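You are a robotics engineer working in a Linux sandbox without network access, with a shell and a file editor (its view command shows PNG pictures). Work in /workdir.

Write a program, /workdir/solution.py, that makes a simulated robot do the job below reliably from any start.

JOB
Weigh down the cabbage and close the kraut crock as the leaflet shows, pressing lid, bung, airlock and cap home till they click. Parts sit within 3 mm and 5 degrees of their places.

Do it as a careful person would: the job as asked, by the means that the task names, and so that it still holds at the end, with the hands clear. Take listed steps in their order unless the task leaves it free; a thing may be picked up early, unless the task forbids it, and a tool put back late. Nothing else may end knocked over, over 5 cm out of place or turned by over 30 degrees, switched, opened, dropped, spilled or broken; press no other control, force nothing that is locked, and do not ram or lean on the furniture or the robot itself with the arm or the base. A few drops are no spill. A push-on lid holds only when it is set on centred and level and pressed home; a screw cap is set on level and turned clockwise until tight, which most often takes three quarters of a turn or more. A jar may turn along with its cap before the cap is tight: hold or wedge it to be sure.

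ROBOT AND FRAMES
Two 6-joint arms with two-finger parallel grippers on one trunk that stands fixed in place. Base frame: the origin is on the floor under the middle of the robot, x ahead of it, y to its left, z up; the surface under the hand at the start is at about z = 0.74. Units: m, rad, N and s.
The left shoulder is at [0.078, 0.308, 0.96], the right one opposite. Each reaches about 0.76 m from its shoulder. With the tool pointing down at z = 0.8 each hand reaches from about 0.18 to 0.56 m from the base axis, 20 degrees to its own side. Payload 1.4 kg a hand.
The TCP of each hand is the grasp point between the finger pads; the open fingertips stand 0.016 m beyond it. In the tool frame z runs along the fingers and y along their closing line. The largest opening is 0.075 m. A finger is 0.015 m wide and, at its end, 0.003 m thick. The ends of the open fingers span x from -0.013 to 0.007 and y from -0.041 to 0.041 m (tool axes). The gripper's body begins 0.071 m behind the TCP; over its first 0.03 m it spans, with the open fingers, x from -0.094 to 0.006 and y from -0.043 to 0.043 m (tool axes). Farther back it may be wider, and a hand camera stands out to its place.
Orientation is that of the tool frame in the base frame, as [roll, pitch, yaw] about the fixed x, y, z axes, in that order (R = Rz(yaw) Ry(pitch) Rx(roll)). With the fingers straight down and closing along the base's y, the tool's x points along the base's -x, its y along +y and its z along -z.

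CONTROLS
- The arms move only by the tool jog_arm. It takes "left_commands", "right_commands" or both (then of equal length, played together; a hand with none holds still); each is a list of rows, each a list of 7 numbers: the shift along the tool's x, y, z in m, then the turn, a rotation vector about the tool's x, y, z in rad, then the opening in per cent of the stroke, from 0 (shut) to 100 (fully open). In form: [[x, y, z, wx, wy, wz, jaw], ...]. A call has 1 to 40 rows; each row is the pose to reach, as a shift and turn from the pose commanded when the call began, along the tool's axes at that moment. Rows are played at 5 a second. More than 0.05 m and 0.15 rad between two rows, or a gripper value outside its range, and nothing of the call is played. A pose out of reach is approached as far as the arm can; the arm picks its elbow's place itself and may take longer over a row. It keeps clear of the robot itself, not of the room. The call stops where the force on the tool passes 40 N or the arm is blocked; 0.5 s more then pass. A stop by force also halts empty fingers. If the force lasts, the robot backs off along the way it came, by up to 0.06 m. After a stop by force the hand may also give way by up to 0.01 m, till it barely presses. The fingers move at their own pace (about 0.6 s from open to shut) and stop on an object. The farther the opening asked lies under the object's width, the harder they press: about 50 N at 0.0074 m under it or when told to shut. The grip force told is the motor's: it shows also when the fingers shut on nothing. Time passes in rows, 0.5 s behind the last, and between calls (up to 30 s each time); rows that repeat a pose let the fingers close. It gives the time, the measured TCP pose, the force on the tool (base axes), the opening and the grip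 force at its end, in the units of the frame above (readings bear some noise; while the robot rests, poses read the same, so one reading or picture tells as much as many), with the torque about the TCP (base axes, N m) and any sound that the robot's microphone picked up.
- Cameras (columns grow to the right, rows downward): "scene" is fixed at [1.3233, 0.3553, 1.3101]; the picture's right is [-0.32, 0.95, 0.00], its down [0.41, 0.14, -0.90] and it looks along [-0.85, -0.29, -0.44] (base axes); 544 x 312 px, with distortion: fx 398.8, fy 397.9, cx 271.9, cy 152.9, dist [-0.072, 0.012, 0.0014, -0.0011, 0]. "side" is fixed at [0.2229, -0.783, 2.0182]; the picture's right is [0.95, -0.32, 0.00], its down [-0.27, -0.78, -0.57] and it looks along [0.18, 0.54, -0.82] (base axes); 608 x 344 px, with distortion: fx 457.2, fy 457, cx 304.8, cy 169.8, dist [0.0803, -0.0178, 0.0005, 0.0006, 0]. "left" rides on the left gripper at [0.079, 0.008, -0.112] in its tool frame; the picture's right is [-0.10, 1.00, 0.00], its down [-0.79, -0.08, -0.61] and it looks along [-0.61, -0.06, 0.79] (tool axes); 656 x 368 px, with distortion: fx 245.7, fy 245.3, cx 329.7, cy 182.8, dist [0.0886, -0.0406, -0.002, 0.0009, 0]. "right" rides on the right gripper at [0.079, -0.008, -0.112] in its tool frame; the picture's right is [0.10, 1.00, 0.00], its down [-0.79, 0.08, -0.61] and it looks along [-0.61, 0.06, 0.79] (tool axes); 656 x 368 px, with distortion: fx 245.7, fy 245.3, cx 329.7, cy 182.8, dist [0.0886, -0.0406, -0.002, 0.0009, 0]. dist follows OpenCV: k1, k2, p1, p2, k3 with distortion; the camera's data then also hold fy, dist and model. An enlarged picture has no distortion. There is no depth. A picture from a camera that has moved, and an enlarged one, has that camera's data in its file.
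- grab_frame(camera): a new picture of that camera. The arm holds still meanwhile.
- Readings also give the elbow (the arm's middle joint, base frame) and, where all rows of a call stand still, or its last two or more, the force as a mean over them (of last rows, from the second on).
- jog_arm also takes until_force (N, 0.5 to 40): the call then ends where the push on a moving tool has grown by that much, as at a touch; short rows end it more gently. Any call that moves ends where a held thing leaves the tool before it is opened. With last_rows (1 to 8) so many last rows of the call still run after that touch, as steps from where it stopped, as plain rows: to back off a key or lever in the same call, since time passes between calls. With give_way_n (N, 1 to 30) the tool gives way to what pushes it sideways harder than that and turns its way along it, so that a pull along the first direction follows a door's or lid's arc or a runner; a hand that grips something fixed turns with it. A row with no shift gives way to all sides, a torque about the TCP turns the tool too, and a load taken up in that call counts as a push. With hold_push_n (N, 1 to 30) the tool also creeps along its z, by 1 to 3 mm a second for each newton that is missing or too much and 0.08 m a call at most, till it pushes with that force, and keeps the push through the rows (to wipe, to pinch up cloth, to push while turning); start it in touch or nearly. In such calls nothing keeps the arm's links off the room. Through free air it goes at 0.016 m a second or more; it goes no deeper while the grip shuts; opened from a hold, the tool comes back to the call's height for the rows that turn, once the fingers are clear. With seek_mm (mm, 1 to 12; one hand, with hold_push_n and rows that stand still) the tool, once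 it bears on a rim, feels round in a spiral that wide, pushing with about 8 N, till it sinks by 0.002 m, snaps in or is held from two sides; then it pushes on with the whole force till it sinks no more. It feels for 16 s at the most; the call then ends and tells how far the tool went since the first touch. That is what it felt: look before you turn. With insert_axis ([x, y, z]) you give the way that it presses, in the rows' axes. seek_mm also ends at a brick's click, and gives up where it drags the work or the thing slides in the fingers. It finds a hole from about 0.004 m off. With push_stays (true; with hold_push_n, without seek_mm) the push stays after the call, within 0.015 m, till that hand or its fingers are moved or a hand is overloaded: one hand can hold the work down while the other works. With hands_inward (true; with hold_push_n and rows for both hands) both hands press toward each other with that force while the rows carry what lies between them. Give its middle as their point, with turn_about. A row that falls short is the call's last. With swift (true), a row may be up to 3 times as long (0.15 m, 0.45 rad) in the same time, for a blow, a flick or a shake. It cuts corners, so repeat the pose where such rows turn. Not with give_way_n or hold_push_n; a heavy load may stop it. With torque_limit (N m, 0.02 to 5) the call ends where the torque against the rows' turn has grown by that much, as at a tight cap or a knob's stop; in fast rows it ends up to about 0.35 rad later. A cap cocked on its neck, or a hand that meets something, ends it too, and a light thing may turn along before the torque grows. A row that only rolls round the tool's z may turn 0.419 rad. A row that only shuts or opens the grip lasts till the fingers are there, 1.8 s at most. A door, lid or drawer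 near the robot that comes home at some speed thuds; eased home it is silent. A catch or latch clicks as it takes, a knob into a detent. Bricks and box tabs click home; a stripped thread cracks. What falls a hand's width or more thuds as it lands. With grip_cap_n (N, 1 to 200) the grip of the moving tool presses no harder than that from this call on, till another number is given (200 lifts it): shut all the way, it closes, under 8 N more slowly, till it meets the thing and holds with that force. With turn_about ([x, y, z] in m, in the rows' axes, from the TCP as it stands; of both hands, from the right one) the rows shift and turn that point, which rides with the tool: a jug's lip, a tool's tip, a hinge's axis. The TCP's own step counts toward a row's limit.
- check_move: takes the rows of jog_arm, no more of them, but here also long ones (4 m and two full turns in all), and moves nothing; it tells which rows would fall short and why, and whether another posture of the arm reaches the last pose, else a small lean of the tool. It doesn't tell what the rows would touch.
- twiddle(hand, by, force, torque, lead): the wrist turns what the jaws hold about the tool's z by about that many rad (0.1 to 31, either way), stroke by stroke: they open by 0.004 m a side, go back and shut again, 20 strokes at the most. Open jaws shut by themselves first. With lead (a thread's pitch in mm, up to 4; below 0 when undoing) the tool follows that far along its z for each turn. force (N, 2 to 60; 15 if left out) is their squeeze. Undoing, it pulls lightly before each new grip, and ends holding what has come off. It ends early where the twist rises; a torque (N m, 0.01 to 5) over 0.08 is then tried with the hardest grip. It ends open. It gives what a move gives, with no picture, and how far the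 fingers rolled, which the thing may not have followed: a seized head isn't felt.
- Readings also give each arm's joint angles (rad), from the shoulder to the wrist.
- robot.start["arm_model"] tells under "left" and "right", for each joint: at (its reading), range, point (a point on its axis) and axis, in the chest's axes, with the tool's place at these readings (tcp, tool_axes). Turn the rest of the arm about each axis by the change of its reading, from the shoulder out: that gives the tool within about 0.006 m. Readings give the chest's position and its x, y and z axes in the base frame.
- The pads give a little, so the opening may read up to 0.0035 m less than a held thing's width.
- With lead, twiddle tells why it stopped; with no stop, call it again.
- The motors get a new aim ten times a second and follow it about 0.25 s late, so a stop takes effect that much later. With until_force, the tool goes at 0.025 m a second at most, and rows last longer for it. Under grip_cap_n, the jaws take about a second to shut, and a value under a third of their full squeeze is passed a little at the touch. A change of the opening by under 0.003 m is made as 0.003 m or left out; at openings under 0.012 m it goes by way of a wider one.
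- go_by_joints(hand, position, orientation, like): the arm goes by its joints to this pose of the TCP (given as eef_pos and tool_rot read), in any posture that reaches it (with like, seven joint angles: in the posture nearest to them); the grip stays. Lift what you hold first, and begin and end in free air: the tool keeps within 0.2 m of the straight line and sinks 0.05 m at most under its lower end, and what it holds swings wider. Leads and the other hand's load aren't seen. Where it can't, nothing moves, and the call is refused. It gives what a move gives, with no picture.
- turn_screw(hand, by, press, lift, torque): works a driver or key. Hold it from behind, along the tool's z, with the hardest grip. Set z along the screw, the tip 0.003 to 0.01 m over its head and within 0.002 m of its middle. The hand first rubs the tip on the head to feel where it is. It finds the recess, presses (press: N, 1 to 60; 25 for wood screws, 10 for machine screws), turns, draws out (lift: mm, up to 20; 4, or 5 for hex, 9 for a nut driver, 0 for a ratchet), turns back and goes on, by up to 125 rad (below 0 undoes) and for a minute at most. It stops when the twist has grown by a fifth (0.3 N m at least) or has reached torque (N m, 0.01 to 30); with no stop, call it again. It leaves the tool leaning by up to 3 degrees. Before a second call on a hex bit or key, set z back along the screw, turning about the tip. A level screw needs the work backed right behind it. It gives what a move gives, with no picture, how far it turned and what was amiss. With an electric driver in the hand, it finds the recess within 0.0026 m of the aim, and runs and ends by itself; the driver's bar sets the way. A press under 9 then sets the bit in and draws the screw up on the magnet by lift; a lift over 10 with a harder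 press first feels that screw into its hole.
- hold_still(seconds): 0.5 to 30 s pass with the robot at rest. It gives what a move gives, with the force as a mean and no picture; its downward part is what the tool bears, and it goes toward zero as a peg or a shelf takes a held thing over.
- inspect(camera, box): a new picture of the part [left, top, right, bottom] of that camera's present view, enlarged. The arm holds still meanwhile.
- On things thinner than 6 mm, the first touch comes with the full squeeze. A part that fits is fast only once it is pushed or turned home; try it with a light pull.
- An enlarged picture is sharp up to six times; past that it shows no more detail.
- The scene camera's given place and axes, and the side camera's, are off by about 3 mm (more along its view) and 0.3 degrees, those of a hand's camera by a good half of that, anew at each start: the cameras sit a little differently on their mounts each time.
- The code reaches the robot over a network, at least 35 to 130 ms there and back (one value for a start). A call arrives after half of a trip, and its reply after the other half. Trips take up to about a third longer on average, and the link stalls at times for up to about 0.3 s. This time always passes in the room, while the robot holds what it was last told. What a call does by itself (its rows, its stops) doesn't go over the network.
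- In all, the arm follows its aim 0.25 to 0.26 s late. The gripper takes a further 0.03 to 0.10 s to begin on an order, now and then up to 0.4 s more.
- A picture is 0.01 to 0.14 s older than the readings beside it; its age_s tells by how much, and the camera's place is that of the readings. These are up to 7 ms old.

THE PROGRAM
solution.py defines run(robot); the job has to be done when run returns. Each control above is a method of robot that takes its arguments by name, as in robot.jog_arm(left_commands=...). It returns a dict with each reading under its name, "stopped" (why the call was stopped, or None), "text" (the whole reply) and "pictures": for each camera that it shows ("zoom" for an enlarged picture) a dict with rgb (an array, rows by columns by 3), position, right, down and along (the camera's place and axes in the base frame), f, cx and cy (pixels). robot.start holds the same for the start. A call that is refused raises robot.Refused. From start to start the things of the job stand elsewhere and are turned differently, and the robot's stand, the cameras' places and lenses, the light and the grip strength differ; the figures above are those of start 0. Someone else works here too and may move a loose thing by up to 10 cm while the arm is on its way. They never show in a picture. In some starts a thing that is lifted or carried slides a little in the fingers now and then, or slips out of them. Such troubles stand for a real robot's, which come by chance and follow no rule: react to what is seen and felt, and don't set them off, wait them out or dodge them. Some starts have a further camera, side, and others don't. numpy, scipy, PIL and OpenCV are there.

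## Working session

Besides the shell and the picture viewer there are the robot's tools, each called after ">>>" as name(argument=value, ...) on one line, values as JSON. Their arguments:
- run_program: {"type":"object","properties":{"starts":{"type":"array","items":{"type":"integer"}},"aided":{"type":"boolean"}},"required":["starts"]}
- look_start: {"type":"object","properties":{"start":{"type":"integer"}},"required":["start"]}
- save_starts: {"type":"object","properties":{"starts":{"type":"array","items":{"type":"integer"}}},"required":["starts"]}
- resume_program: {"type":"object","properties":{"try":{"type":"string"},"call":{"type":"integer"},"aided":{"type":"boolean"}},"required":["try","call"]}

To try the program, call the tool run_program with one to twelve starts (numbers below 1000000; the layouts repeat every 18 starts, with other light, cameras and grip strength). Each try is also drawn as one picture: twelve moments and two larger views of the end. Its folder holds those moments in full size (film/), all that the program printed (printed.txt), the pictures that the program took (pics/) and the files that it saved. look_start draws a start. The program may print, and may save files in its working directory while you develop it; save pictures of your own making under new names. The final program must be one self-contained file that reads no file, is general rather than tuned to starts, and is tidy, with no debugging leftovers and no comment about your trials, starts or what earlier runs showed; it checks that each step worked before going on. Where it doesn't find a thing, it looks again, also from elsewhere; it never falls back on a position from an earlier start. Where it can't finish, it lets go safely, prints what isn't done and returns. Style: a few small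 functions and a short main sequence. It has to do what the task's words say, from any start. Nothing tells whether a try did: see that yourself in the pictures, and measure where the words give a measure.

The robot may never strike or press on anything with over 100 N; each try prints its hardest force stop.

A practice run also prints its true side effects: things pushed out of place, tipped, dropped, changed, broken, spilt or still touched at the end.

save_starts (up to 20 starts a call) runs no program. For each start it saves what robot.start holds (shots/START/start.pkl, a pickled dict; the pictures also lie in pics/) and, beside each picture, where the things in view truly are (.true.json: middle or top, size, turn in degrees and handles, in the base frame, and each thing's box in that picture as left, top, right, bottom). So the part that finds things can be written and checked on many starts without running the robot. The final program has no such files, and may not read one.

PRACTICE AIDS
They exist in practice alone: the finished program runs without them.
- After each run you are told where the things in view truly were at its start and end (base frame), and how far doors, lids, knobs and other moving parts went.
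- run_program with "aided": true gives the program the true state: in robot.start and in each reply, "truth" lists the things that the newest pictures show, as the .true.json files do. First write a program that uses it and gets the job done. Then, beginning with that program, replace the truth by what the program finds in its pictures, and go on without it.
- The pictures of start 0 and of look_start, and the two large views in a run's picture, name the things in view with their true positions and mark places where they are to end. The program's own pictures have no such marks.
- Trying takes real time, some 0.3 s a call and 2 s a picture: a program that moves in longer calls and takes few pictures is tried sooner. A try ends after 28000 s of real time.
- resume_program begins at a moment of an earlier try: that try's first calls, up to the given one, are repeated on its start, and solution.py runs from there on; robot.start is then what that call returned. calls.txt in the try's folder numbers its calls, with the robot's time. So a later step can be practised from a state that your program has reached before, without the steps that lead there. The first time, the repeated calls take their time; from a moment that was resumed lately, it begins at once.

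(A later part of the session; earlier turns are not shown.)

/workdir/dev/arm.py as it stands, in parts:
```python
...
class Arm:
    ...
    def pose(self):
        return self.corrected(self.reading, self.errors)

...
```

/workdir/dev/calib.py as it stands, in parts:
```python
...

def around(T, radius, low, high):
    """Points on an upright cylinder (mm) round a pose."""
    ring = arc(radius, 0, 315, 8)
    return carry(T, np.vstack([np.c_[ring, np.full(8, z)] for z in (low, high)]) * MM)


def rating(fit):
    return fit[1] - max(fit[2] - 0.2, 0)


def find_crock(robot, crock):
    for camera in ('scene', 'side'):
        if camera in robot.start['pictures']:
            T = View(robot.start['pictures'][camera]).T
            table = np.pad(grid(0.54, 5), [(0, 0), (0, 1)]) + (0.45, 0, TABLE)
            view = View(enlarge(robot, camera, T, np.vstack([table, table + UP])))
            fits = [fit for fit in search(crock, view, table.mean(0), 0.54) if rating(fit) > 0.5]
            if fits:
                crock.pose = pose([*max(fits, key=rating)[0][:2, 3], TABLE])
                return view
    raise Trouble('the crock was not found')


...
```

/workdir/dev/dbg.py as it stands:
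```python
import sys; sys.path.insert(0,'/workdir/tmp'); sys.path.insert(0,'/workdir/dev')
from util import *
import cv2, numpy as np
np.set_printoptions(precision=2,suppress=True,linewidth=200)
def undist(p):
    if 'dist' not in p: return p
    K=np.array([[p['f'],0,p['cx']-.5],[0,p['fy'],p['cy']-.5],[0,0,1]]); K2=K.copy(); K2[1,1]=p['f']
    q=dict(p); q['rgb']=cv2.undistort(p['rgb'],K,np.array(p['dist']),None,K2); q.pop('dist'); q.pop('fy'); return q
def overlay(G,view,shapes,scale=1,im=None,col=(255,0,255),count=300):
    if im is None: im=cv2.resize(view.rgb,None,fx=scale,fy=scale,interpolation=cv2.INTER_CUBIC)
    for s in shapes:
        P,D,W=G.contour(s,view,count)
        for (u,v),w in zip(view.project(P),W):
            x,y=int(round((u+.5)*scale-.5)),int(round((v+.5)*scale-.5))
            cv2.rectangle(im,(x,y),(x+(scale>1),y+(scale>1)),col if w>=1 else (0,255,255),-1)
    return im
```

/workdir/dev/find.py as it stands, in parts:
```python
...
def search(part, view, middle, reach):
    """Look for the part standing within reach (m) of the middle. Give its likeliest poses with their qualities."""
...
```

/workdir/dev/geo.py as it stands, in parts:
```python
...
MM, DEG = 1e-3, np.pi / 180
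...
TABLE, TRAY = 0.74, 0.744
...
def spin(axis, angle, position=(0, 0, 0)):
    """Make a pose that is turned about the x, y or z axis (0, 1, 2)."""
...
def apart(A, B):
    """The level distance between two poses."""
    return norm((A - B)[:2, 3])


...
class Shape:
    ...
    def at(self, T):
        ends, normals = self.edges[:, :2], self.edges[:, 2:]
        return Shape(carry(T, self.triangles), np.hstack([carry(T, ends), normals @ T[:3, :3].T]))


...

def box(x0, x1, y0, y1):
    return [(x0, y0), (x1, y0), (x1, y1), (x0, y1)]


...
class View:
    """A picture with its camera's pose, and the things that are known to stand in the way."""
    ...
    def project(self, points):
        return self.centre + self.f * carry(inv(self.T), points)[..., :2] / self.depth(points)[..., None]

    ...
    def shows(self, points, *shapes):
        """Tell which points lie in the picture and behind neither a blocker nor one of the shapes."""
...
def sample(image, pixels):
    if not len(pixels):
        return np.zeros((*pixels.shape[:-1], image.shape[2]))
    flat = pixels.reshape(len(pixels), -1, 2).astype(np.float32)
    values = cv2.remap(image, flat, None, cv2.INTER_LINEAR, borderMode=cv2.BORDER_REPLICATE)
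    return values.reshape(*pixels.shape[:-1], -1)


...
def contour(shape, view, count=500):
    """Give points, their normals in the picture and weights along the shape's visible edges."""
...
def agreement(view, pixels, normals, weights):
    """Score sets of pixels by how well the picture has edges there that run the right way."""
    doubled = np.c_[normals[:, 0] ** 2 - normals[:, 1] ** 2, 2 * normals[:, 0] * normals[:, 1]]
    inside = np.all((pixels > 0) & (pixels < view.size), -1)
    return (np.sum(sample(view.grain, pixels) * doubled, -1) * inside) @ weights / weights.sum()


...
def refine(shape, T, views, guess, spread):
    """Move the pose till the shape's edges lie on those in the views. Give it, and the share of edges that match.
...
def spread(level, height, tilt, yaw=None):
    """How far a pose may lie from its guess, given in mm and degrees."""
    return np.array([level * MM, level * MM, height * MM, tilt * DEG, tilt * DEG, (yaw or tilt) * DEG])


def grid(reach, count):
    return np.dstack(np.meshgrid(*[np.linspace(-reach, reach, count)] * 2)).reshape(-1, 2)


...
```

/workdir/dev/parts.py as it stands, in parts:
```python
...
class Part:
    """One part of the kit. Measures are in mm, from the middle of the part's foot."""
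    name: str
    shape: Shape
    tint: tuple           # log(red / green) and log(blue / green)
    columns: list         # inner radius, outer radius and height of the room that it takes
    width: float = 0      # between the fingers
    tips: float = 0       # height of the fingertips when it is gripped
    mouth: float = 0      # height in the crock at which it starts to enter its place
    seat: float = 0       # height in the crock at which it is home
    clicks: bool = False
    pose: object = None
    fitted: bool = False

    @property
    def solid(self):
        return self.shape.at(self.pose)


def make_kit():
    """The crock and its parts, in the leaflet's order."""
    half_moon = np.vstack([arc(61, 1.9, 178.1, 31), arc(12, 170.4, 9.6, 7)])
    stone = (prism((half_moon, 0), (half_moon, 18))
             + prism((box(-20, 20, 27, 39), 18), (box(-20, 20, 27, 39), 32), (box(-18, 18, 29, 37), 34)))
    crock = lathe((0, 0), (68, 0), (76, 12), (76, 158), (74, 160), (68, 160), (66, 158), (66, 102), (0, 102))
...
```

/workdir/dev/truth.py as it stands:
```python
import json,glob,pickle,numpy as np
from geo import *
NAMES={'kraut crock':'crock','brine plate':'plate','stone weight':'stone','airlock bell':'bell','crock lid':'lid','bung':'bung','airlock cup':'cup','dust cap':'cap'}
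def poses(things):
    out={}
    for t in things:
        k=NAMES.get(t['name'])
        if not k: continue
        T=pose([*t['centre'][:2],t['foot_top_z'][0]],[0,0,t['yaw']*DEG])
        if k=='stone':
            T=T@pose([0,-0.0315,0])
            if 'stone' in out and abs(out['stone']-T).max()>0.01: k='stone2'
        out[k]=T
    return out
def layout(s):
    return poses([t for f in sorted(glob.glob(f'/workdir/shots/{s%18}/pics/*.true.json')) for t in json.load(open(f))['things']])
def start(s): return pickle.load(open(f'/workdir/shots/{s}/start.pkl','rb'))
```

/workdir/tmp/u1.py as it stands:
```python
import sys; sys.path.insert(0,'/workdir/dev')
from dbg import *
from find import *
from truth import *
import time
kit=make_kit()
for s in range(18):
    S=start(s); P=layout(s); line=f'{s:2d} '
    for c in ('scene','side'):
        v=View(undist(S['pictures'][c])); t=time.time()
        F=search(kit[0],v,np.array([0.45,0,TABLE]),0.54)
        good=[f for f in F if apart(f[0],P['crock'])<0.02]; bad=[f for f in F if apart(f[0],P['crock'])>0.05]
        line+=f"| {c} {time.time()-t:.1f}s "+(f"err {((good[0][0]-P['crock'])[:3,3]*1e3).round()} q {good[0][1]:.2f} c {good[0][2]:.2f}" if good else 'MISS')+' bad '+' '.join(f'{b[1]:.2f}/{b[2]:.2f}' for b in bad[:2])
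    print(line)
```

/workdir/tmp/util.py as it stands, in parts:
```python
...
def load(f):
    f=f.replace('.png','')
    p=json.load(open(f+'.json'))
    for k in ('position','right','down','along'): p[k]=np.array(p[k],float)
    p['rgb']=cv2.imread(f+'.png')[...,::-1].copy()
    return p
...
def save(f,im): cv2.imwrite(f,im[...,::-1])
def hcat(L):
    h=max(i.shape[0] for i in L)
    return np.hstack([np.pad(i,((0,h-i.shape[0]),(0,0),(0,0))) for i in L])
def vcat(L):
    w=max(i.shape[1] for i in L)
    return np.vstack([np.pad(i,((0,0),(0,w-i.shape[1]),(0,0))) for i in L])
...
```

>>> run_program(starts=[20,26,30,32,33])

```text
start 20: the program ran to its end; ended at 65 s after 41 calls; force stops 0; side effects: none; picture: runs/010_start20/film.png
truly, at the start (base frame, m): kraut crock middle [0.556, 0.025, 0.82], turned 87.0 degrees; brine plate middle [0.675, 0.315, 0.762], turned -90.0 degrees; stone weight middle [0.52, 0.401, 0.761], turned 0.0 degrees; stone weight middle [0.52, 0.291, 0.761], turned 0.0 degrees; airlock bell middle [0.54, -0.3, 0.767], turned -90.0 degrees; crock lid middle [0.67, -0.225, 0.762], turned -90.0 degrees; bung middle [0.54, -0.16, 0.758], turned -90.0 degrees; airlock cup middle [0.53, -0.23, 0.783], turned -90.0 degrees; dust cap middle [0.585, -0.355, 0.752], turned -90.0 degrees
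truly, at the end (base frame, m): kraut crock middle [0.556, 0.025, 0.82], turned 87.0 degrees; brine plate middle [0.675, 0.315, 0.762], turned -90.0 degrees; stone weight middle [0.52, 0.401, 0.761], turned 0.0 degrees; stone weight middle [0.52, 0.291, 0.761], turned 0.0 degrees; airlock bell middle [0.54, -0.3, 0.767], turned -90.0 degrees; crock lid middle [0.67, -0.225, 0.762], turned -90.0 degrees; bung middle [0.54, -0.16, 0.758], turned -90.0 degrees; airlock cup middle [0.53, -0.23, 0.783], turned -90.0 degrees; dust cap middle [0.585, -0.355, 0.752], turned -90.0 degrees
[1] crock [553.6  27.8 740. ]
[2] fingers left [-1.6 -1.   0.1] 0.42
[16] errors [ 0.2 -0.2  0.6  3.3  0.6 -3.3] [13.3  8.5 -1.7] 7 1.87
[22] fingers right [-1.7 -0.6  2.4] 0.46
[36] errors [-0.1  1.  -0.3  4.2 -0.6 -7.8] [14.2  2.2 -1.3] 7 2.43

start 26: the program ran to its end; ended at 70 s after 41 calls; force stops 0; side effects: none; picture: runs/010_start26/film.png
truly, at the start (base frame, m): kraut crock middle [0.532, -0.029, 0.82], turned -108.0 degrees; brine plate middle [0.675, 0.215, 0.762], turned -90.0 degrees; stone weight middle [0.52, 0.301, 0.761], turned 0.0 degrees; stone weight middle [0.52, 0.191, 0.761], turned 0.0 degrees; airlock bell middle [0.539, -0.387, 0.767], turned -90.0 degrees; crock lid middle [0.668, -0.311, 0.762], turned -90.0 degrees; bung middle [0.538, -0.247, 0.758], turned -90.0 degrees; airlock cup middle [0.528, -0.317, 0.783], turned -90.0 degrees; dust cap middle [0.584, -0.442, 0.752], turned -90.0 degrees; crock weights tray middle [0.605, 0.255, 0.747], turned -90.0 degrees
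truly, at the end (base frame, m): kraut crock middle [0.532, -0.029, 0.82], turned -108.0 degrees; brine plate middle [0.675, 0.215, 0.762], turned -90.0 degrees; stone weight middle [0.52, 0.301, 0.761], turned 0.0 degrees; stone weight middle [0.52, 0.191, 0.761], turned 0.0 degrees; airlock bell middle [0.539, -0.387, 0.767], turned -90.0 degrees; crock lid middle [0.668, -0.311, 0.762], turned -90.0 degrees; bung middle [0.538, -0.247, 0.758], turned -90.0 degrees; airlock cup middle [0.528, -0.317, 0.783], turned -90.0 degrees; dust cap middle [0.584, -0.442, 0.752], turned -90.0 degrees; crock weights tray middle [0.605, 0.255, 0.747], turned -90.0 degrees
[1] crock [534.1 -25.8 740. ]
[2] fingers left [-3.2  0.7  4.9] 0.47
[16] errors [ 0.1  0.7 -0.1  2.8 -1.   1.9] [9.2 0.3 0.5] 7 1.02
[22] fingers right [ 0.2  0.2 -1. ] 0.47
[36] errors [0.  0.1 0.  2.  1.1 0. ] [ 8.2  5.6 -2. ] 7 1.77

start 30: the program ran to its end; ended at 68 s after 41 calls; force stops 0; side effects: none; picture: runs/010_start30/film.png
truly, at the start (base frame, m): kraut crock middle [0.523, -0.034, 0.82], turned -112.0 degrees; brine plate middle [0.675, 0.265, 0.762], turned -90.0 degrees; stone weight middle [0.52, 0.351, 0.761], turned 0.0 degrees; stone weight middle [0.52, 0.241, 0.761], turned 0.0 degrees; airlock bell middle [0.54, -0.35, 0.767], turned -90.0 degrees; crock lid middle [0.67, -0.275, 0.762], turned -90.0 degrees; bung middle [0.54, -0.21, 0.758], turned -90.0 degrees; airlock cup middle [0.53, -0.28, 0.783], turned -90.0 degrees; dust cap middle [0.585, -0.405, 0.752], turned -90.0 degrees; crock weights tray middle [0.605, 0.305, 0.747], turned -90.0 degrees
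truly, at the end (base frame, m): kraut crock middle [0.523, -0.034, 0.82], turned -112.0 degrees; brine plate middle [0.675, 0.265, 0.762], turned -90.0 degrees; stone weight middle [0.52, 0.351, 0.761], turned 0.0 degrees; stone weight middle [0.52, 0.241, 0.761], turned 0.0 degrees; airlock bell middle [0.54, -0.35, 0.767], turned -90.0 degrees; crock lid middle [0.67, -0.275, 0.762], turned -90.0 degrees; bung middle [0.54, -0.21, 0.758], turned -90.0 degrees; airlock cup middle [0.53, -0.28, 0.783], turned -90.0 degrees; dust cap middle [0.585, -0.405, 0.752], turned -90.0 degrees; crock weights tray middle [0.605, 0.305, 0.747], turned -90.0 degrees
[1] crock [512.7 -41.6 740. ]
[2] fingers left [-1.9 -0.1 -0.1] 0.50
[16] errors [-0.2  0.3 -0.1 -2.   0.5  1.7] [-18.1  -4.5   1.1] 7 0.99
[22] fingers right [1.3 0.6 0.8] 0.46
[36] errors [ 0.   0.2  0.3  0.5  1.2 -3.4] [-10.5  -3.7   0.2] 7 1.33

start 32: the program ran to its end; ended at 70 s after 41 calls; force stops 0; side effects: none; picture: runs/010_start32/film.png
truly, at the start (base frame, m): kraut crock middle [0.608, 0.06, 0.82], turned 44.0 degrees; brine plate middle [0.675, 0.315, 0.762], turned -90.0 degrees; stone weight middle [0.52, 0.401, 0.761], turned 0.0 degrees; stone weight middle [0.52, 0.291, 0.761], turned 0.0 degrees; airlock bell middle [0.54, -0.3, 0.767], turned -90.0 degrees; crock lid middle [0.67, -0.225, 0.762], turned -90.0 degrees; bung middle [0.54, -0.16, 0.758], turned -90.0 degrees; airlock cup middle [0.53, -0.23, 0.783], turned -90.0 degrees; dust cap middle [0.585, -0.355, 0.752], turned -90.0 degrees; crock weights tray middle [0.605, 0.355, 0.747], turned -90.0 degrees
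truly, at the end (base frame, m): kraut crock middle [0.608, 0.06, 0.82], turned 44.0 degrees; brine plate middle [0.675, 0.315, 0.762], turned -90.0 degrees; stone weight middle [0.52, 0.401, 0.761], turned 0.0 degrees; stone weight middle [0.52, 0.291, 0.761], turned 0.0 degrees; airlock bell middle [0.54, -0.3, 0.767], turned -90.0 degrees; crock lid middle [0.67, -0.225, 0.762], turned -90.0 degrees; bung middle [0.54, -0.16, 0.758], turned -90.0 degrees; airlock cup middle [0.53, -0.23, 0.783], turned -90.0 degrees; dust cap middle [0.585, -0.355, 0.752], turned -90.0 degrees; crock weights tray middle [0.605, 0.355, 0.747], turned -90.0 degrees
[1] crock [613.9  64.2 740. ]
[2] fingers left [-2.1  1.5  3.5] 0.50
[16] errors [ 0.   0.2  0.3  1.4 -2.5 -1. ] [ 7.4 -2.9 -0.4] 7 2.09
[22] fingers right [-1.3  2.5  0.9] 0.46
[36] errors [-0.   0.3  0.3 -0.5 -0.5 -3.7] [5.5 2.3 1.1] 7 1.65

start 33: the program ran to its end; ended at 71 s after 41 calls; force stops 0; side effects: none; picture: runs/010_start33/film.png
truly, at the start (base frame, m): kraut crock middle [0.561, 0.084, 0.82], turned 57.0 degrees; brine plate middle [0.675, 0.315, 0.762], turned -90.0 degrees; stone weight middle [0.52, 0.401, 0.761], turned 0.0 degrees; stone weight middle [0.52, 0.291, 0.761], turned 0.0 degrees; airlock bell middle [0.535, -0.324, 0.767], turned -123.0 degrees; crock lid middle [0.67, -0.225, 0.762], turned -90.0 degrees; bung middle [0.54, -0.16, 0.758], turned -90.0 degrees; airlock cup middle [0.53, -0.23, 0.783], turned -90.0 degrees; dust cap middle [0.585, -0.355, 0.752], turned -90.0 degrees; crock weights tray middle [0.605, 0.355, 0.747], turned -90.0 degrees
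truly, at the end (base frame, m): kraut crock middle [0.561, 0.084, 0.82], turned 57.0 degrees; brine plate middle [0.675, 0.315, 0.762], turned -90.0 degrees; stone weight middle [0.52, 0.401, 0.761], turned 0.0 degrees; stone weight middle [0.52, 0.291, 0.761], turned 0.0 degrees; airlock bell middle [0.535, -0.324, 0.767], turned -123.0 degrees; crock lid middle [0.67, -0.225, 0.762], turned -90.0 degrees; bung middle [0.54, -0.16, 0.758], turned -90.0 degrees; airlock cup middle [0.53, -0.23, 0.783], turned -90.0 degrees; dust cap middle [0.585, -0.355, 0.752], turned -90.0 degrees; crock weights tray middle [0.605, 0.355, 0.747], turned -90.0 degrees
[1] crock [556.6  83.8 740. ]
[2] fingers left [-1.3 -1.7  0. ] 0.51
[16] errors [ 0.   0.6 -0.2  2.3  0.1  2.1] [ 2.4  0.1 -0.4] 7 0.97
[22] fingers right [ 0.1  2.1 -0.2] 0.46
[36] errors [-0.   0.5  0.6  0.8 -0.3 -0.7] [ 1.1 -2.3  2.4] 7 0.78
```

```bash
cd /workdir; cat > tmp/u2.py <<'E'
import sys; sys.path.insert(0,'/workdir/dev')
from dbg import *
from find import *
from truth import *
import time,glob
def revive(v):
    T=v.T; w=View(dict(right=T[:3,0],down=T[:3,1],along=T[:3,2],position=T[:3,3],f=v.f,cx=v.centre[0]+.5,cy=v.centre[1]+.5,rgb=v.rgb),v.blockers); return w
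if __name__=='__main__':
  kit=make_kit(); ims=[]
  for d in sorted(glob.glob('runs/009*')+glob.glob('runs/010*')):
    s=int(d.split('start')[1]); P=layout(s)
    try: D=pickle.load(open(d+'/out.pkl','rb'))
    except: continue
    shift=(D['crock']-P['crock'])[:3,3]
    for i,(p,v) in enumerate(D['survey']):
        v=revive(v); line=f'{s:2d} {i} '; t=time.time()
        if i%2==0: ims.append(cv2.resize(v.rgb,None,fx=.55,fy=.55))
        for part in ([kit[1],kit[2]] if i<2 else kit[4:]):
            F=search(part,v,p,0.24)
            for k in ([part.name] if part.name!='stone' else ['stone','stone2']):
                tr=pose(shift)@P[k]
                good=[f for f in F if apart(f[0],tr)<0.015]; bad=[f for f in F if apart(f[0],tr)>0.03 and (part.name!='stone' or min(apart(f[0],P['stone']),apart(f[0],P['stone2']))>0.03)]
                line+=f"|{k} "+(f"{((good[0][0]-tr)[:3,3]*1e3).round().astype(int)} {good[0][1]:.2f}/{good[0][2]:.2f}" if good else 'MISS')+' x '+' '.join(f'{b[1]:.2f}/{b[2]:.2f}' for b in sorted(bad,key=lambda f:-f[1]+max(0,f[2]-.2))[:1])
        print(line,f'{time.time()-t:.0f}s')
  while len(ims)%4: ims.append(ims[0]*0)
  save('tmp/m.png',vcat([hcat(ims[i:i+4]) for i in range(0,len(ims),4)]))
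E
python3 tmp/u2.py
```

```text
 0 0 |plate [-4  0  0] 0.77/0.19 x 0.39/0.53|stone MISS x 0.31/0.23|stone2 [-3  1 -2] 0.70/0.04 x 0.31/0.23 1s
 0 1 |plate [-4  0  0] 0.78/0.10 x 0.36/0.55|stone MISS x 0.26/0.16|stone2 MISS x 0.26/0.16 2s
 0 2 |lid [-4 -1 -1] 0.83/0.01 x 0.23/0.13|bung [-3  0 -1] 0.89/0.22 x 0.46/0.53|cup MISS x 0.27/0.06|bell [-3 -1  0] 0.86/0.05 x 0.47/0.67|cap [-2 -1 -2] 0.86/0.04 x 0.64/0.45 3s
 0 3 |lid [-4 -2 -1] 0.80/0.03 x 0.39/0.04|bung MISS x 0.43/0.44|cup [-4 -2  0] 0.66/0.01 x 0.26/0.17|bell [-4 -1  0] 0.60/0.76 x 0.46/0.51|cap [-3 -4 -1] 0.86/0.08 x 0.49/0.48 3s
 7 0 |plate [-3  5  3] 0.81/0.17 x 0.51/0.63|stone MISS x 0.27/0.12|stone2 MISS x 0.27/0.12 1s
 7 1 |plate [-3  4  4] 0.82/0.23 x 0.55/0.63|stone MISS x 0.41/0.36|stone2 MISS x 0.41/0.36 1s
 7 2 |lid [-2 -3 -3] 0.68/0.05 x 0.35/0.13|bung [-1 -5 -2] 0.78/0.25 x 0.40/0.50|cup [ 2 -3 -4] 0.47/0.13 x 0.34/0.22|bell [ 0 -3 -3] 0.79/0.29 x 0.52/0.74|cap [ 2 -1 -4] 0.77/0.05 x 0.47/0.56 3s
 7 3 |lid [-3 -3 -3] 0.69/0.06 x 0.33/0.12|bung [-1 -3 -2] 0.76/0.20 x 0.36/0.44|cup [ 1 -3 -3] 0.47/0.12 x 0.28/0.20|bell [ 0 -2 -3] 0.82/0.31 x 0.40/0.46|cap [-3 -1 -2] 0.55/0.89 x 0.43/0.53 3s
20 0 |plate [0 1 0] 0.82/0.02 x 0.41/0.54|stone [ 2  4 -2] 0.76/0.02 x 0.33/0.22|stone2 [ 1  3 -1] 0.79/0.02 x 0.33/0.22 1s
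20 1 |plate [ 0  1 -1] 0.86/0.03 x 0.40/0.54|stone MISS x 0.34/0.14|stone2 MISS x 0.34/0.14 1s
20 2 |lid [ 0  1 -2] 0.73/0.02 x 0.26/0.10|bung [-3 -3  0] 0.80/0.20 x 0.47/0.47|cup [ 0 -2 -2] 0.69/0.10 x 0.32/0.14|bell [ 0 -2 -1] 0.86/0.12 x 0.41/0.77|cap [ 2 -1 -1] 0.87/0.08 x 0.63/0.54 2s
20 3 |lid [-1  1 -2] 0.73/0.02 x 0.33/0.35|bung [-3 -2  0] 0.86/0.03 x 0.47/0.51|cup [ 2 -2 -2] 0.59/0.09 x 0.32/0.08|bell [ 1 -2 -1] 0.90/0.28 x 0.42/0.75|cap [ 3 -2 -1] 0.71/0.06 x 0.62/0.61 3s
26 0 |plate [-4  2 -1] 0.86/0.03 x 0.38/0.57|stone [-2  2 -2] 0.75/0.03 x 0.21/0.30|stone2 [-2  2 -3] 0.73/0.04 x 0.21/0.30 1s
26 1 |plate [-4  2 -1] 0.87/0.04 x 0.36/0.57|stone MISS x 0.40/0.14|stone2 MISS x 0.40/0.14 1s
26 2 |lid [ 0 -1 -1] 0.72/0.05 x 0.22/0.22|bung [-3  0  0] 0.83/0.17 x 0.58/0.68|cup [ 0  0 -1] 0.62/0.06 x 0.31/0.21|bell [-1  0  0] 0.86/0.22 x 0.31/0.52|cap [-1  0  0] 0.90/0.15 x 0.52/0.47 2s
26 3 |lid [-2 -1 -1] 0.74/0.05 x 0.33/0.05|bung [-2  0  0] 0.84/0.03 x 0.47/0.49|cup [ 1 -1 -1] 0.57/0.06 x 0.28/0.25|bell [ 0 -3 -2] 0.87/0.30 x 0.45/0.55|cap MISS x 0.61/0.52 3s
30 0 |plate [ 0 -2 -1] 0.82/0.07 x 0.39/0.57|stone [ 3  2 -3] 0.74/0.05 x 0.20/0.05|stone2 [ 1  1 -3] 0.73/0.05 x 0.20/0.05 2s
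30 1 |plate [ 1 -1 -1] 0.86/0.04 x 0.41/0.55|stone MISS x 0.37/0.11|stone2 MISS x 0.37/0.11 1s
30 2 |lid [-4  0 -2] 0.68/0.02 x 0.26/0.16|bung [-7 -2  0] 0.81/0.11 x 0.49/0.56|cup [-3 -1 -2] 0.59/0.07 x 0.24/0.10|bell [-3 -1  0] 0.86/0.13 x 0.38/0.66|cap MISS x 0.56/0.50 2s
30 3 |lid [-6 -1 -1] 0.68/0.02 x 0.36/0.23|bung [-5 -2  0] 0.84/0.11 x 0.43/0.45|cup [-2 -2 -2] 0.55/0.05 x 0.38/0.19|bell [-3 -2 -1] 0.86/0.26 x 0.45/0.77|cap [-4 -1  0] 0.65/0.02 x 0.53/0.55 3s
32 0 |plate [-7  3  0] 0.86/0.08 x 0.44/0.54|stone MISS x 0.33/0.14|stone2 [-4  2 -3] 0.84/0.03 x 0.33/0.14 1s
32 1 |plate [-6  2 -1] 0.87/0.02 x 0.46/0.54|stone MISS x 0.33/0.20|stone2 [-4  3 -2] 0.77/0.03 x 0.33/0.20 2s
32 2 |lid [-1  1 -2] 0.77/0.06 x 0.25/0.18|bung [-2 -2 -1] 0.88/0.31 x 0.45/0.48|cup [ 0 -2 -2] 0.68/0.08 x 0.27/0.19|bell MISS x 0.43/0.63|cap [ 2  0 -1] 0.84/0.08 x 0.61/0.53 3s
32 3 |lid [-1  1 -1] 0.73/0.04 x 0.37/0.12|bung [ 0 -1 -2] 0.85/0.21 x 0.37/0.43|cup [ 1 -2 -1] 0.59/0.10 x 0.20/0.11|bell [ 2 -2 -2] 0.84/0.26 x 0.41/0.71|cap [2 0 0] 0.68/0.07 x 0.44/0.55 3s
33 0 |plate [-3  0  0] 0.81/0.04 x 0.35/0.56|stone [ 1  3 -4] 0.63/0.01 x 0.17/0.18|stone2 [-1  1 -2] 0.72/0.03 x 0.17/0.18 1s
33 1 |plate [-3  1 -1] 0.85/0.12 x 0.37/0.53|stone MISS x 0.32/0.15|stone2 MISS x 0.32/0.15 1s
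33 2 |lid [-1  1 -1] 0.73/0.03 x 0.30/0.26|bung [-1  0 -1] 0.88/0.28 x 0.54/0.63|cup [ 0  0 -1] 0.71/0.06 x 0.29/0.13|bell [1 0 0] 0.90/0.08 x 0.34/0.78|cap [ 1  1 -1] 0.76/0.04 x 0.58/0.52 3s
33 3 |lid [-2 -1  0] 0.70/0.01 x 0.40/0.24|bung [-2 -1  0] 0.78/0.25 x 0.39/0.49|cup [ 0 -2 -1] 0.56/0.06 x 0.22/0.12|bell [ 1 -3 -1] 0.84/0.31 x 0.23/0.51|cap [-1 -1  0] 0.57/0.12 x 0.57/0.58 3s
```

View /workdir/tmp/m.png

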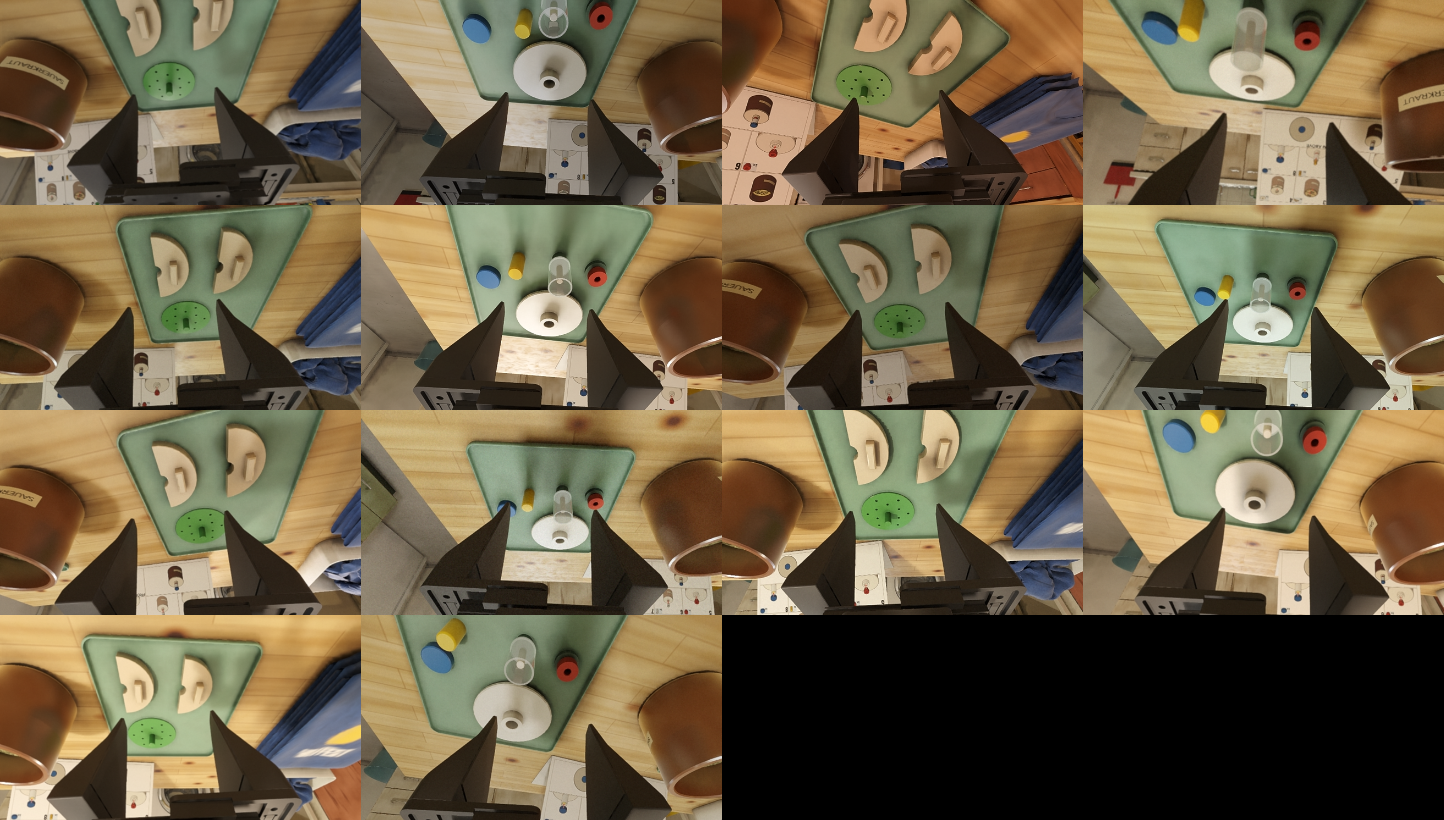

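```bash
cd /workdir; cat > tmp/u3.py <<'E'
from u2 import *
kit=make_kit(); ims=[]
for d in sorted(glob.glob('runs/009*')+glob.glob('runs/010*')):
    s=int(d.split('start')[1]); P=layout(s); D=pickle.load(open(d+'/out.pkl','rb')); shift=(D['crock']-P['crock'])[:3,3]
    p,v=D['survey'][1]; v=revive(v)
    ims.append(cv2.resize(overlay(sys.modules['geo'],v,[kit[2].shape.at(pose(shift)@P[k]) for k in('stone','stone2')]),None,fx=.55,fy=.55))
ims.append(ims[0]*0)
save('tmp/m.png',vcat([hcat(ims[i:i+4]) for i in range(0,len(ims),4)]))
E
PYTHONPATH=tmp python3 tmp/u3.py
```

```text
Traceback (most recent call last):
  File "/workdir/tmp/u3.py", line 1, in <module>
    from u2 import *
  File "/workdir/tmp/u2.py", line 2, in <module>
    from dbg import *
  File "/workdir/dev/dbg.py", line 2, in <module>
    from util import *
  File "/workdir/tmp/util.py", line 1, in <module>
    import json,cv2,numpy as np
ModuleNotFoundError: No module named 'cv2'
```

View /workdir/tmp/m.png

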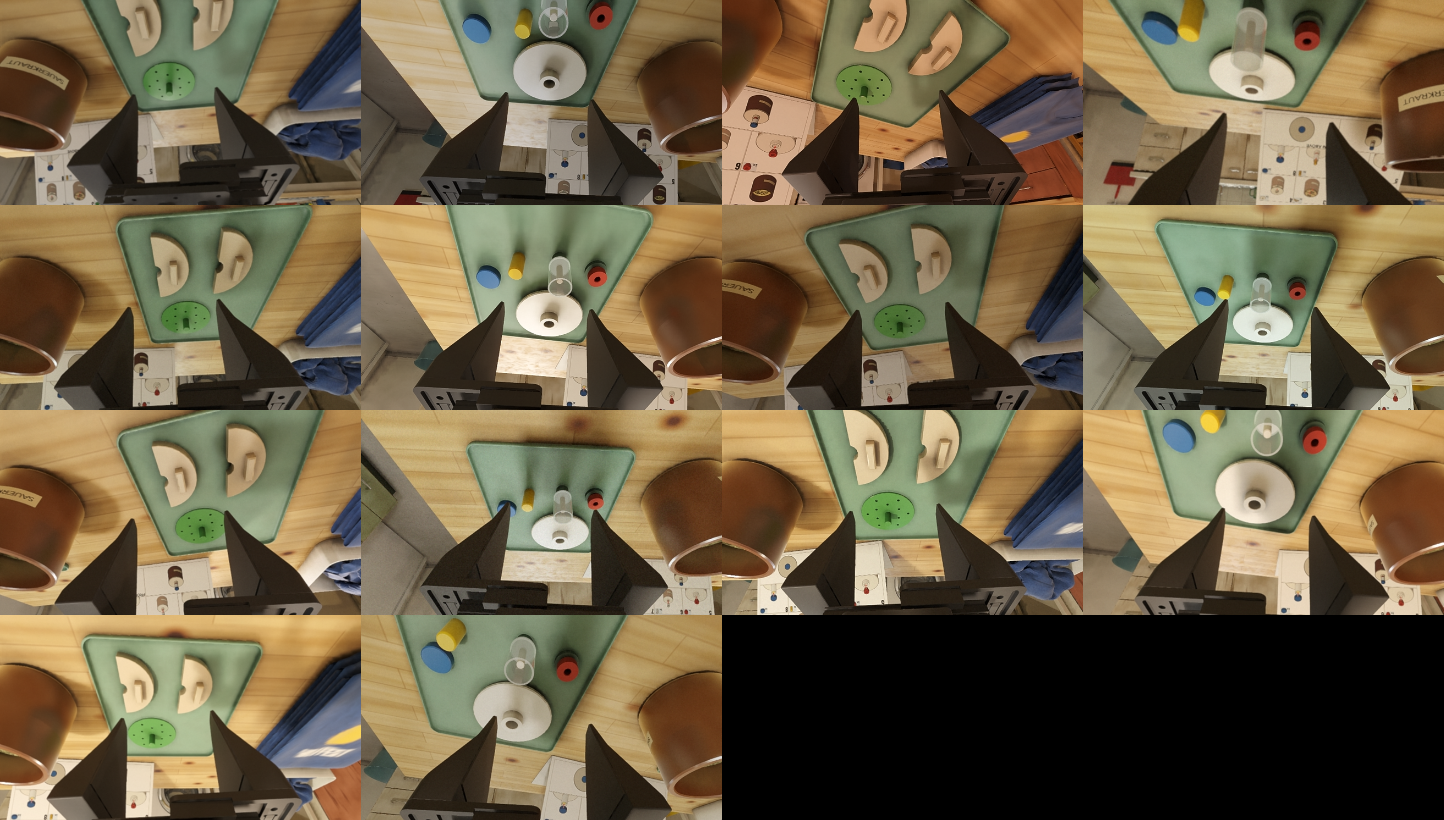

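```bash
cd /workdir; cat > dev/find.py <<'E'
from parts import *


# ---------------------------------------------------------------- finding

def off_colour(part, T, view):
    """How far the colour that the view has at this pose lies from the part's."""
    solid = part.shape.at(T)
    a, b, c = solid.triangles.transpose(1, 0, 2)
    area = np.sum(np.cross(b - a, c - a) * (view.T[:3, 3] - a), 1).clip(0).cumsum()
    points = (a + b + c)[np.searchsorted(area, np.linspace(0.01, 0.99, 60) * area[-1])] / 3
    points = points[view.shows(points, solid)]
    return norm(np.median(sample(view.tint, view.project(points)), 0) - part.tint) if len(points) else 1.0


def rating(part, T, quality, view):
    """How well a fit looks like the part, in outline and colour."""
    return quality - max(off_colour(part, T, view) - 0.25, 0)


def search(part, view, middle, reach):
    """Look for the part standing within reach (m) of the middle. Give rated poses, the best first."""
    tile, count = (0.12, 36) if part.radius > 50 else (0.06, 25)
    offsets = np.pad(grid(tile / 2, count), [(0, 0), (0, 1)])
    centres = middle + np.pad(grid(reach, round(2 * reach / tile) + 1), [(0, 0), (0, 1)])
    guesses = []
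    for centre in centres:
        if view.shows(around(pose(centre), part.radius, 0, 30)).mean() > 0.3:
            for yaw in np.arange(0, 360, 15 if part.name == 'stone' else 360) * DEG:
                points, normals, weights = contour(part.shape.at(spin(2, yaw, centre)), view, 80)
                if len(points) >= 15:
                    score = agreement(view, view.project(points + offsets[:, None]), normals, weights)
                    guesses.append((score.max(), spin(2, yaw, centre + offsets[score.argmax()])))
    fits = []
    while guesses and len(fits) < 8:
        _, guess = max(guesses, key=lambda entry: entry[0])
        guesses = [entry for entry in guesses if apart(entry[1], guess) > 0.01]
        T, quality = refine(part.shape, guess, [view], guess, spread(10, 3, 1, 10))
        fits.append((T, rating(part, T, quality, view)))
    return sorted(fits, key=lambda fit: -fit[1])
E
python3 - <<'E'
s=open('/workdir/dev/calib.py').read()
i=s.index('def around'); j=s.index('def rating'); k=s.index('def find_crock')
ar=s[i:j]; s=s[:i]+s[k:]
s=s.replace("""            fits = [fit for fit in search(crock, view, table.mean(0), 0.54) if rating(fit) > 0.5]
            if fits:
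                crock.pose = pose([*max(fits, key=rating)[0][:2, 3], TABLE])
                return view
""","""            for T, rated in search(crock, view, table.mean(0), 0.54):
                if rated > 0.5:
                    crock.pose = pose([*T[:2, 3], TABLE])
                    return view
""")
open('/workdir/dev/calib.py','w').write(s)
s=open('/workdir/dev/geo.py').read()
s=s.replace('def box(x0',ar+'def box(x0')
open('/workdir/dev/geo.py','w').write(s)
s=open('/workdir/dev/parts.py').read()
s=s.replace('''    @property
    def solid''','''    @property
    def radius(self):
        return self.columns[0][1]

    @property
    def top(self):
        return self.shape.edges[:, 0, 2].max() / MM

    @property
    def solid''')
open('/workdir/dev/parts.py','w').write(s)
s=open('/workdir/tmp/u2.py').read()
s=s.replace("/{good[0][2]:.2f}","").replace("/{b[2]:.2f}","").replace("-f[1]+max(0,f[2]-.2)","-f[1]").replace("for part in ([kit[1],kit[2]] if i<2 else kit[4:]):","for part in ([kit[1],kit[2]] if i<2 else kit[4:5]):").replace("        print(line,","        if i<2 or 'MISS' in line: print(line,")
open('/workdir/tmp/u2.py','w').write(s)
s=open('/workdir/tmp/u1.py').read()
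s=s.replace(" c {good[0][2]:.2f}","").replace("/{b[2]:.2f}","").replace("bad[:2]","bad[:1]")
open('/workdir/tmp/u1.py','w').write(s)
E
python3 tmp/u2.py; python3 tmp/u1.py
```

```text
 0 0 |plate [-4  0  0] 0.77 x 0.11|stone [-2  2 -2] 0.66 x 0.30|stone2 [-2  1 -2] 0.70 x 0.30 4s
 0 1 |plate [-4  0  0] 0.78 x 0.07|stone [-2  3 -1] 0.71 x 0.63|stone2 [-2  2 -2] 0.68 x 0.63 4s
 7 0 |plate [-3  5  3] 0.81 x 0.13|stone [-5  5  1] 0.81 x 0.39|stone2 [-2  5  0] 0.77 x 0.39 4s
 7 1 |plate [-3  4  4] 0.82 x 0.17|stone [-5  4  1] 0.71 x 0.43|stone2 [-3  4  0] 0.80 x 0.43 4s
20 0 |plate [0 1 0] 0.82 x 0.13|stone [ 2  4 -2] 0.76 x 0.36|stone2 [ 1  3 -1] 0.79 x 0.36 4s
20 1 |plate [-1  1 -1] 0.86 x 0.09|stone [ 2  4 -1] 0.71 x 0.57|stone2 [ 1  3 -2] 0.77 x 0.57 4s
26 0 |plate [-4  2 -1] 0.86 x 0.07|stone [-2  2 -2] 0.75 x 0.29|stone2 [-2  2 -3] 0.72 x 0.29 4s
26 1 |plate [-4  2 -1] 0.87 x 0.15|stone [-1  4 -2] 0.77 x 0.46|stone2 [-3  3 -2] 0.77 x 0.46 4s
30 0 |plate [ 0 -2 -1] 0.81 x 0.12|stone [ 3  2 -3] 0.74 x 0.33|stone2 [ 1  1 -3] 0.74 x 0.33 4s
30 1 |plate [ 0 -1 -1] 0.86 x 0.09|stone [2 2 0] 0.67 x 0.44|stone2 [ 3  3 -3] 0.77 x 0.44 4s
32 0 |plate [-7  3  0] 0.86 x 0.15|stone [-5  3 -2] 0.80 x 0.43|stone2 [-4  2 -3] 0.83 x 0.43 4s
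32 1 |plate [-7  2 -1] 0.87 x 0.14|stone [-5  4 -2] 0.71 x 0.46|stone2 [-4  3 -2] 0.77 x 0.46 4s
33 0 |plate [-3  0  0] 0.82 x 0.11|stone [ 1  3 -4] 0.63 x 0.48|stone2 [-1  1 -2] 0.72 x 0.48 4s
33 1 |plate [-3  1 -1] 0.85 x 0.07|stone [ 0  4 -2] 0.67 x 0.34|stone2 [-1  3 -2] 0.68 x 0.34 4s
 0 | scene 1.1s err [-5. -4. -2.] q 0.59 bad 0.32| side 1.2s err [-2. -1. -0.] q 0.62 bad 0.36
 1 | scene 1.0s err [ 2.  1. -3.] q 0.75 bad 0.44| side 1.2s MISS bad 0.31
 2 | scene 1.2s err [-6.  6. -2.] q 0.69 bad 0.31| side 1.1s err [ 2.  0. -1.] q 0.64 bad 0.38
 3 | scene 1.0s err [ 7.  7. -1.] q 0.73 bad 0.47| side 1.1s err [ 3. -2.  1.] q 0.68 bad 0.34
 4 | scene 1.0s err [-13.   9.  -3.] q 0.69 bad 0.47| side 1.2s err [ 2. -3. -0.] q 0.75 bad 0.41
 5 | scene 1.0s err [ 6.  8. -1.] q 0.74 bad 0.51| side 1.2s err [-5. -3.  0.] q 0.70 bad 0.39
 6 | scene 1.1s err [ 3. -1.  1.] q 0.68 bad 0.29| side 1.1s err [ 4. -1. -1.] q 0.63 bad 0.22
 7 | scene 1.0s err [ 0.  2. -0.] q 0.75 bad 0.32| side 1.1s err [-1. -1. -0.] q 0.68 bad 0.38
 8 | scene 1.0s err [-4. -5. -2.] q 0.65 bad 0.46| side 1.1s err [-10.  -4.   0.] q 0.63 bad 0.37
 9 | scene 1.1s err [-2. -1. -2.] q 0.66 bad 0.33| side 1.1s err [1. 9. 0.] q 0.37 bad 0.48
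10 | scene 1.1s err [ 4.  5. -0.] q 0.77 bad 0.28| side 1.2s err [ 1.  3. -0.] q 0.72 bad 0.37
11 | scene 1.1s err [-9. -6. -4.] q 0.73 bad 0.39| side 1.2s err [ 3.  0. -0.] q 0.66 bad 0.44
12 | scene 1.1s err [-14.   6.  -2.] q 0.71 bad 0.38| side 1.0s err [-5.  4. -1.] q 0.64 bad 0.33
13 | scene 1.0s err [ 3. 16. -1.] q 0.70 bad 0.42| side 1.1s err [-1.  4. -1.] q 0.50 bad 0.35
14 | scene 1.0s err [ 1.  9. -1.] q 0.66 bad 0.56| side 1.1s err [-0. -3. -0.] q 0.69 bad 0.43
15 | scene 1.1s MISS bad 0.36| side 1.1s err [-0. -3. -1.] q 0.57 bad 0.36
16 | scene 0.9s err [ 4.  7. -3.] q 0.76 bad 0.53| side 1.1s err [ 2.  4. -1.] q 0.73 bad 0.29
17 | scene 1.0s err [12.  6. -2.] q 0.74 bad 0.50| side 1.0s err [ 3.  2. -1.] q 0.62 bad 0.38
```

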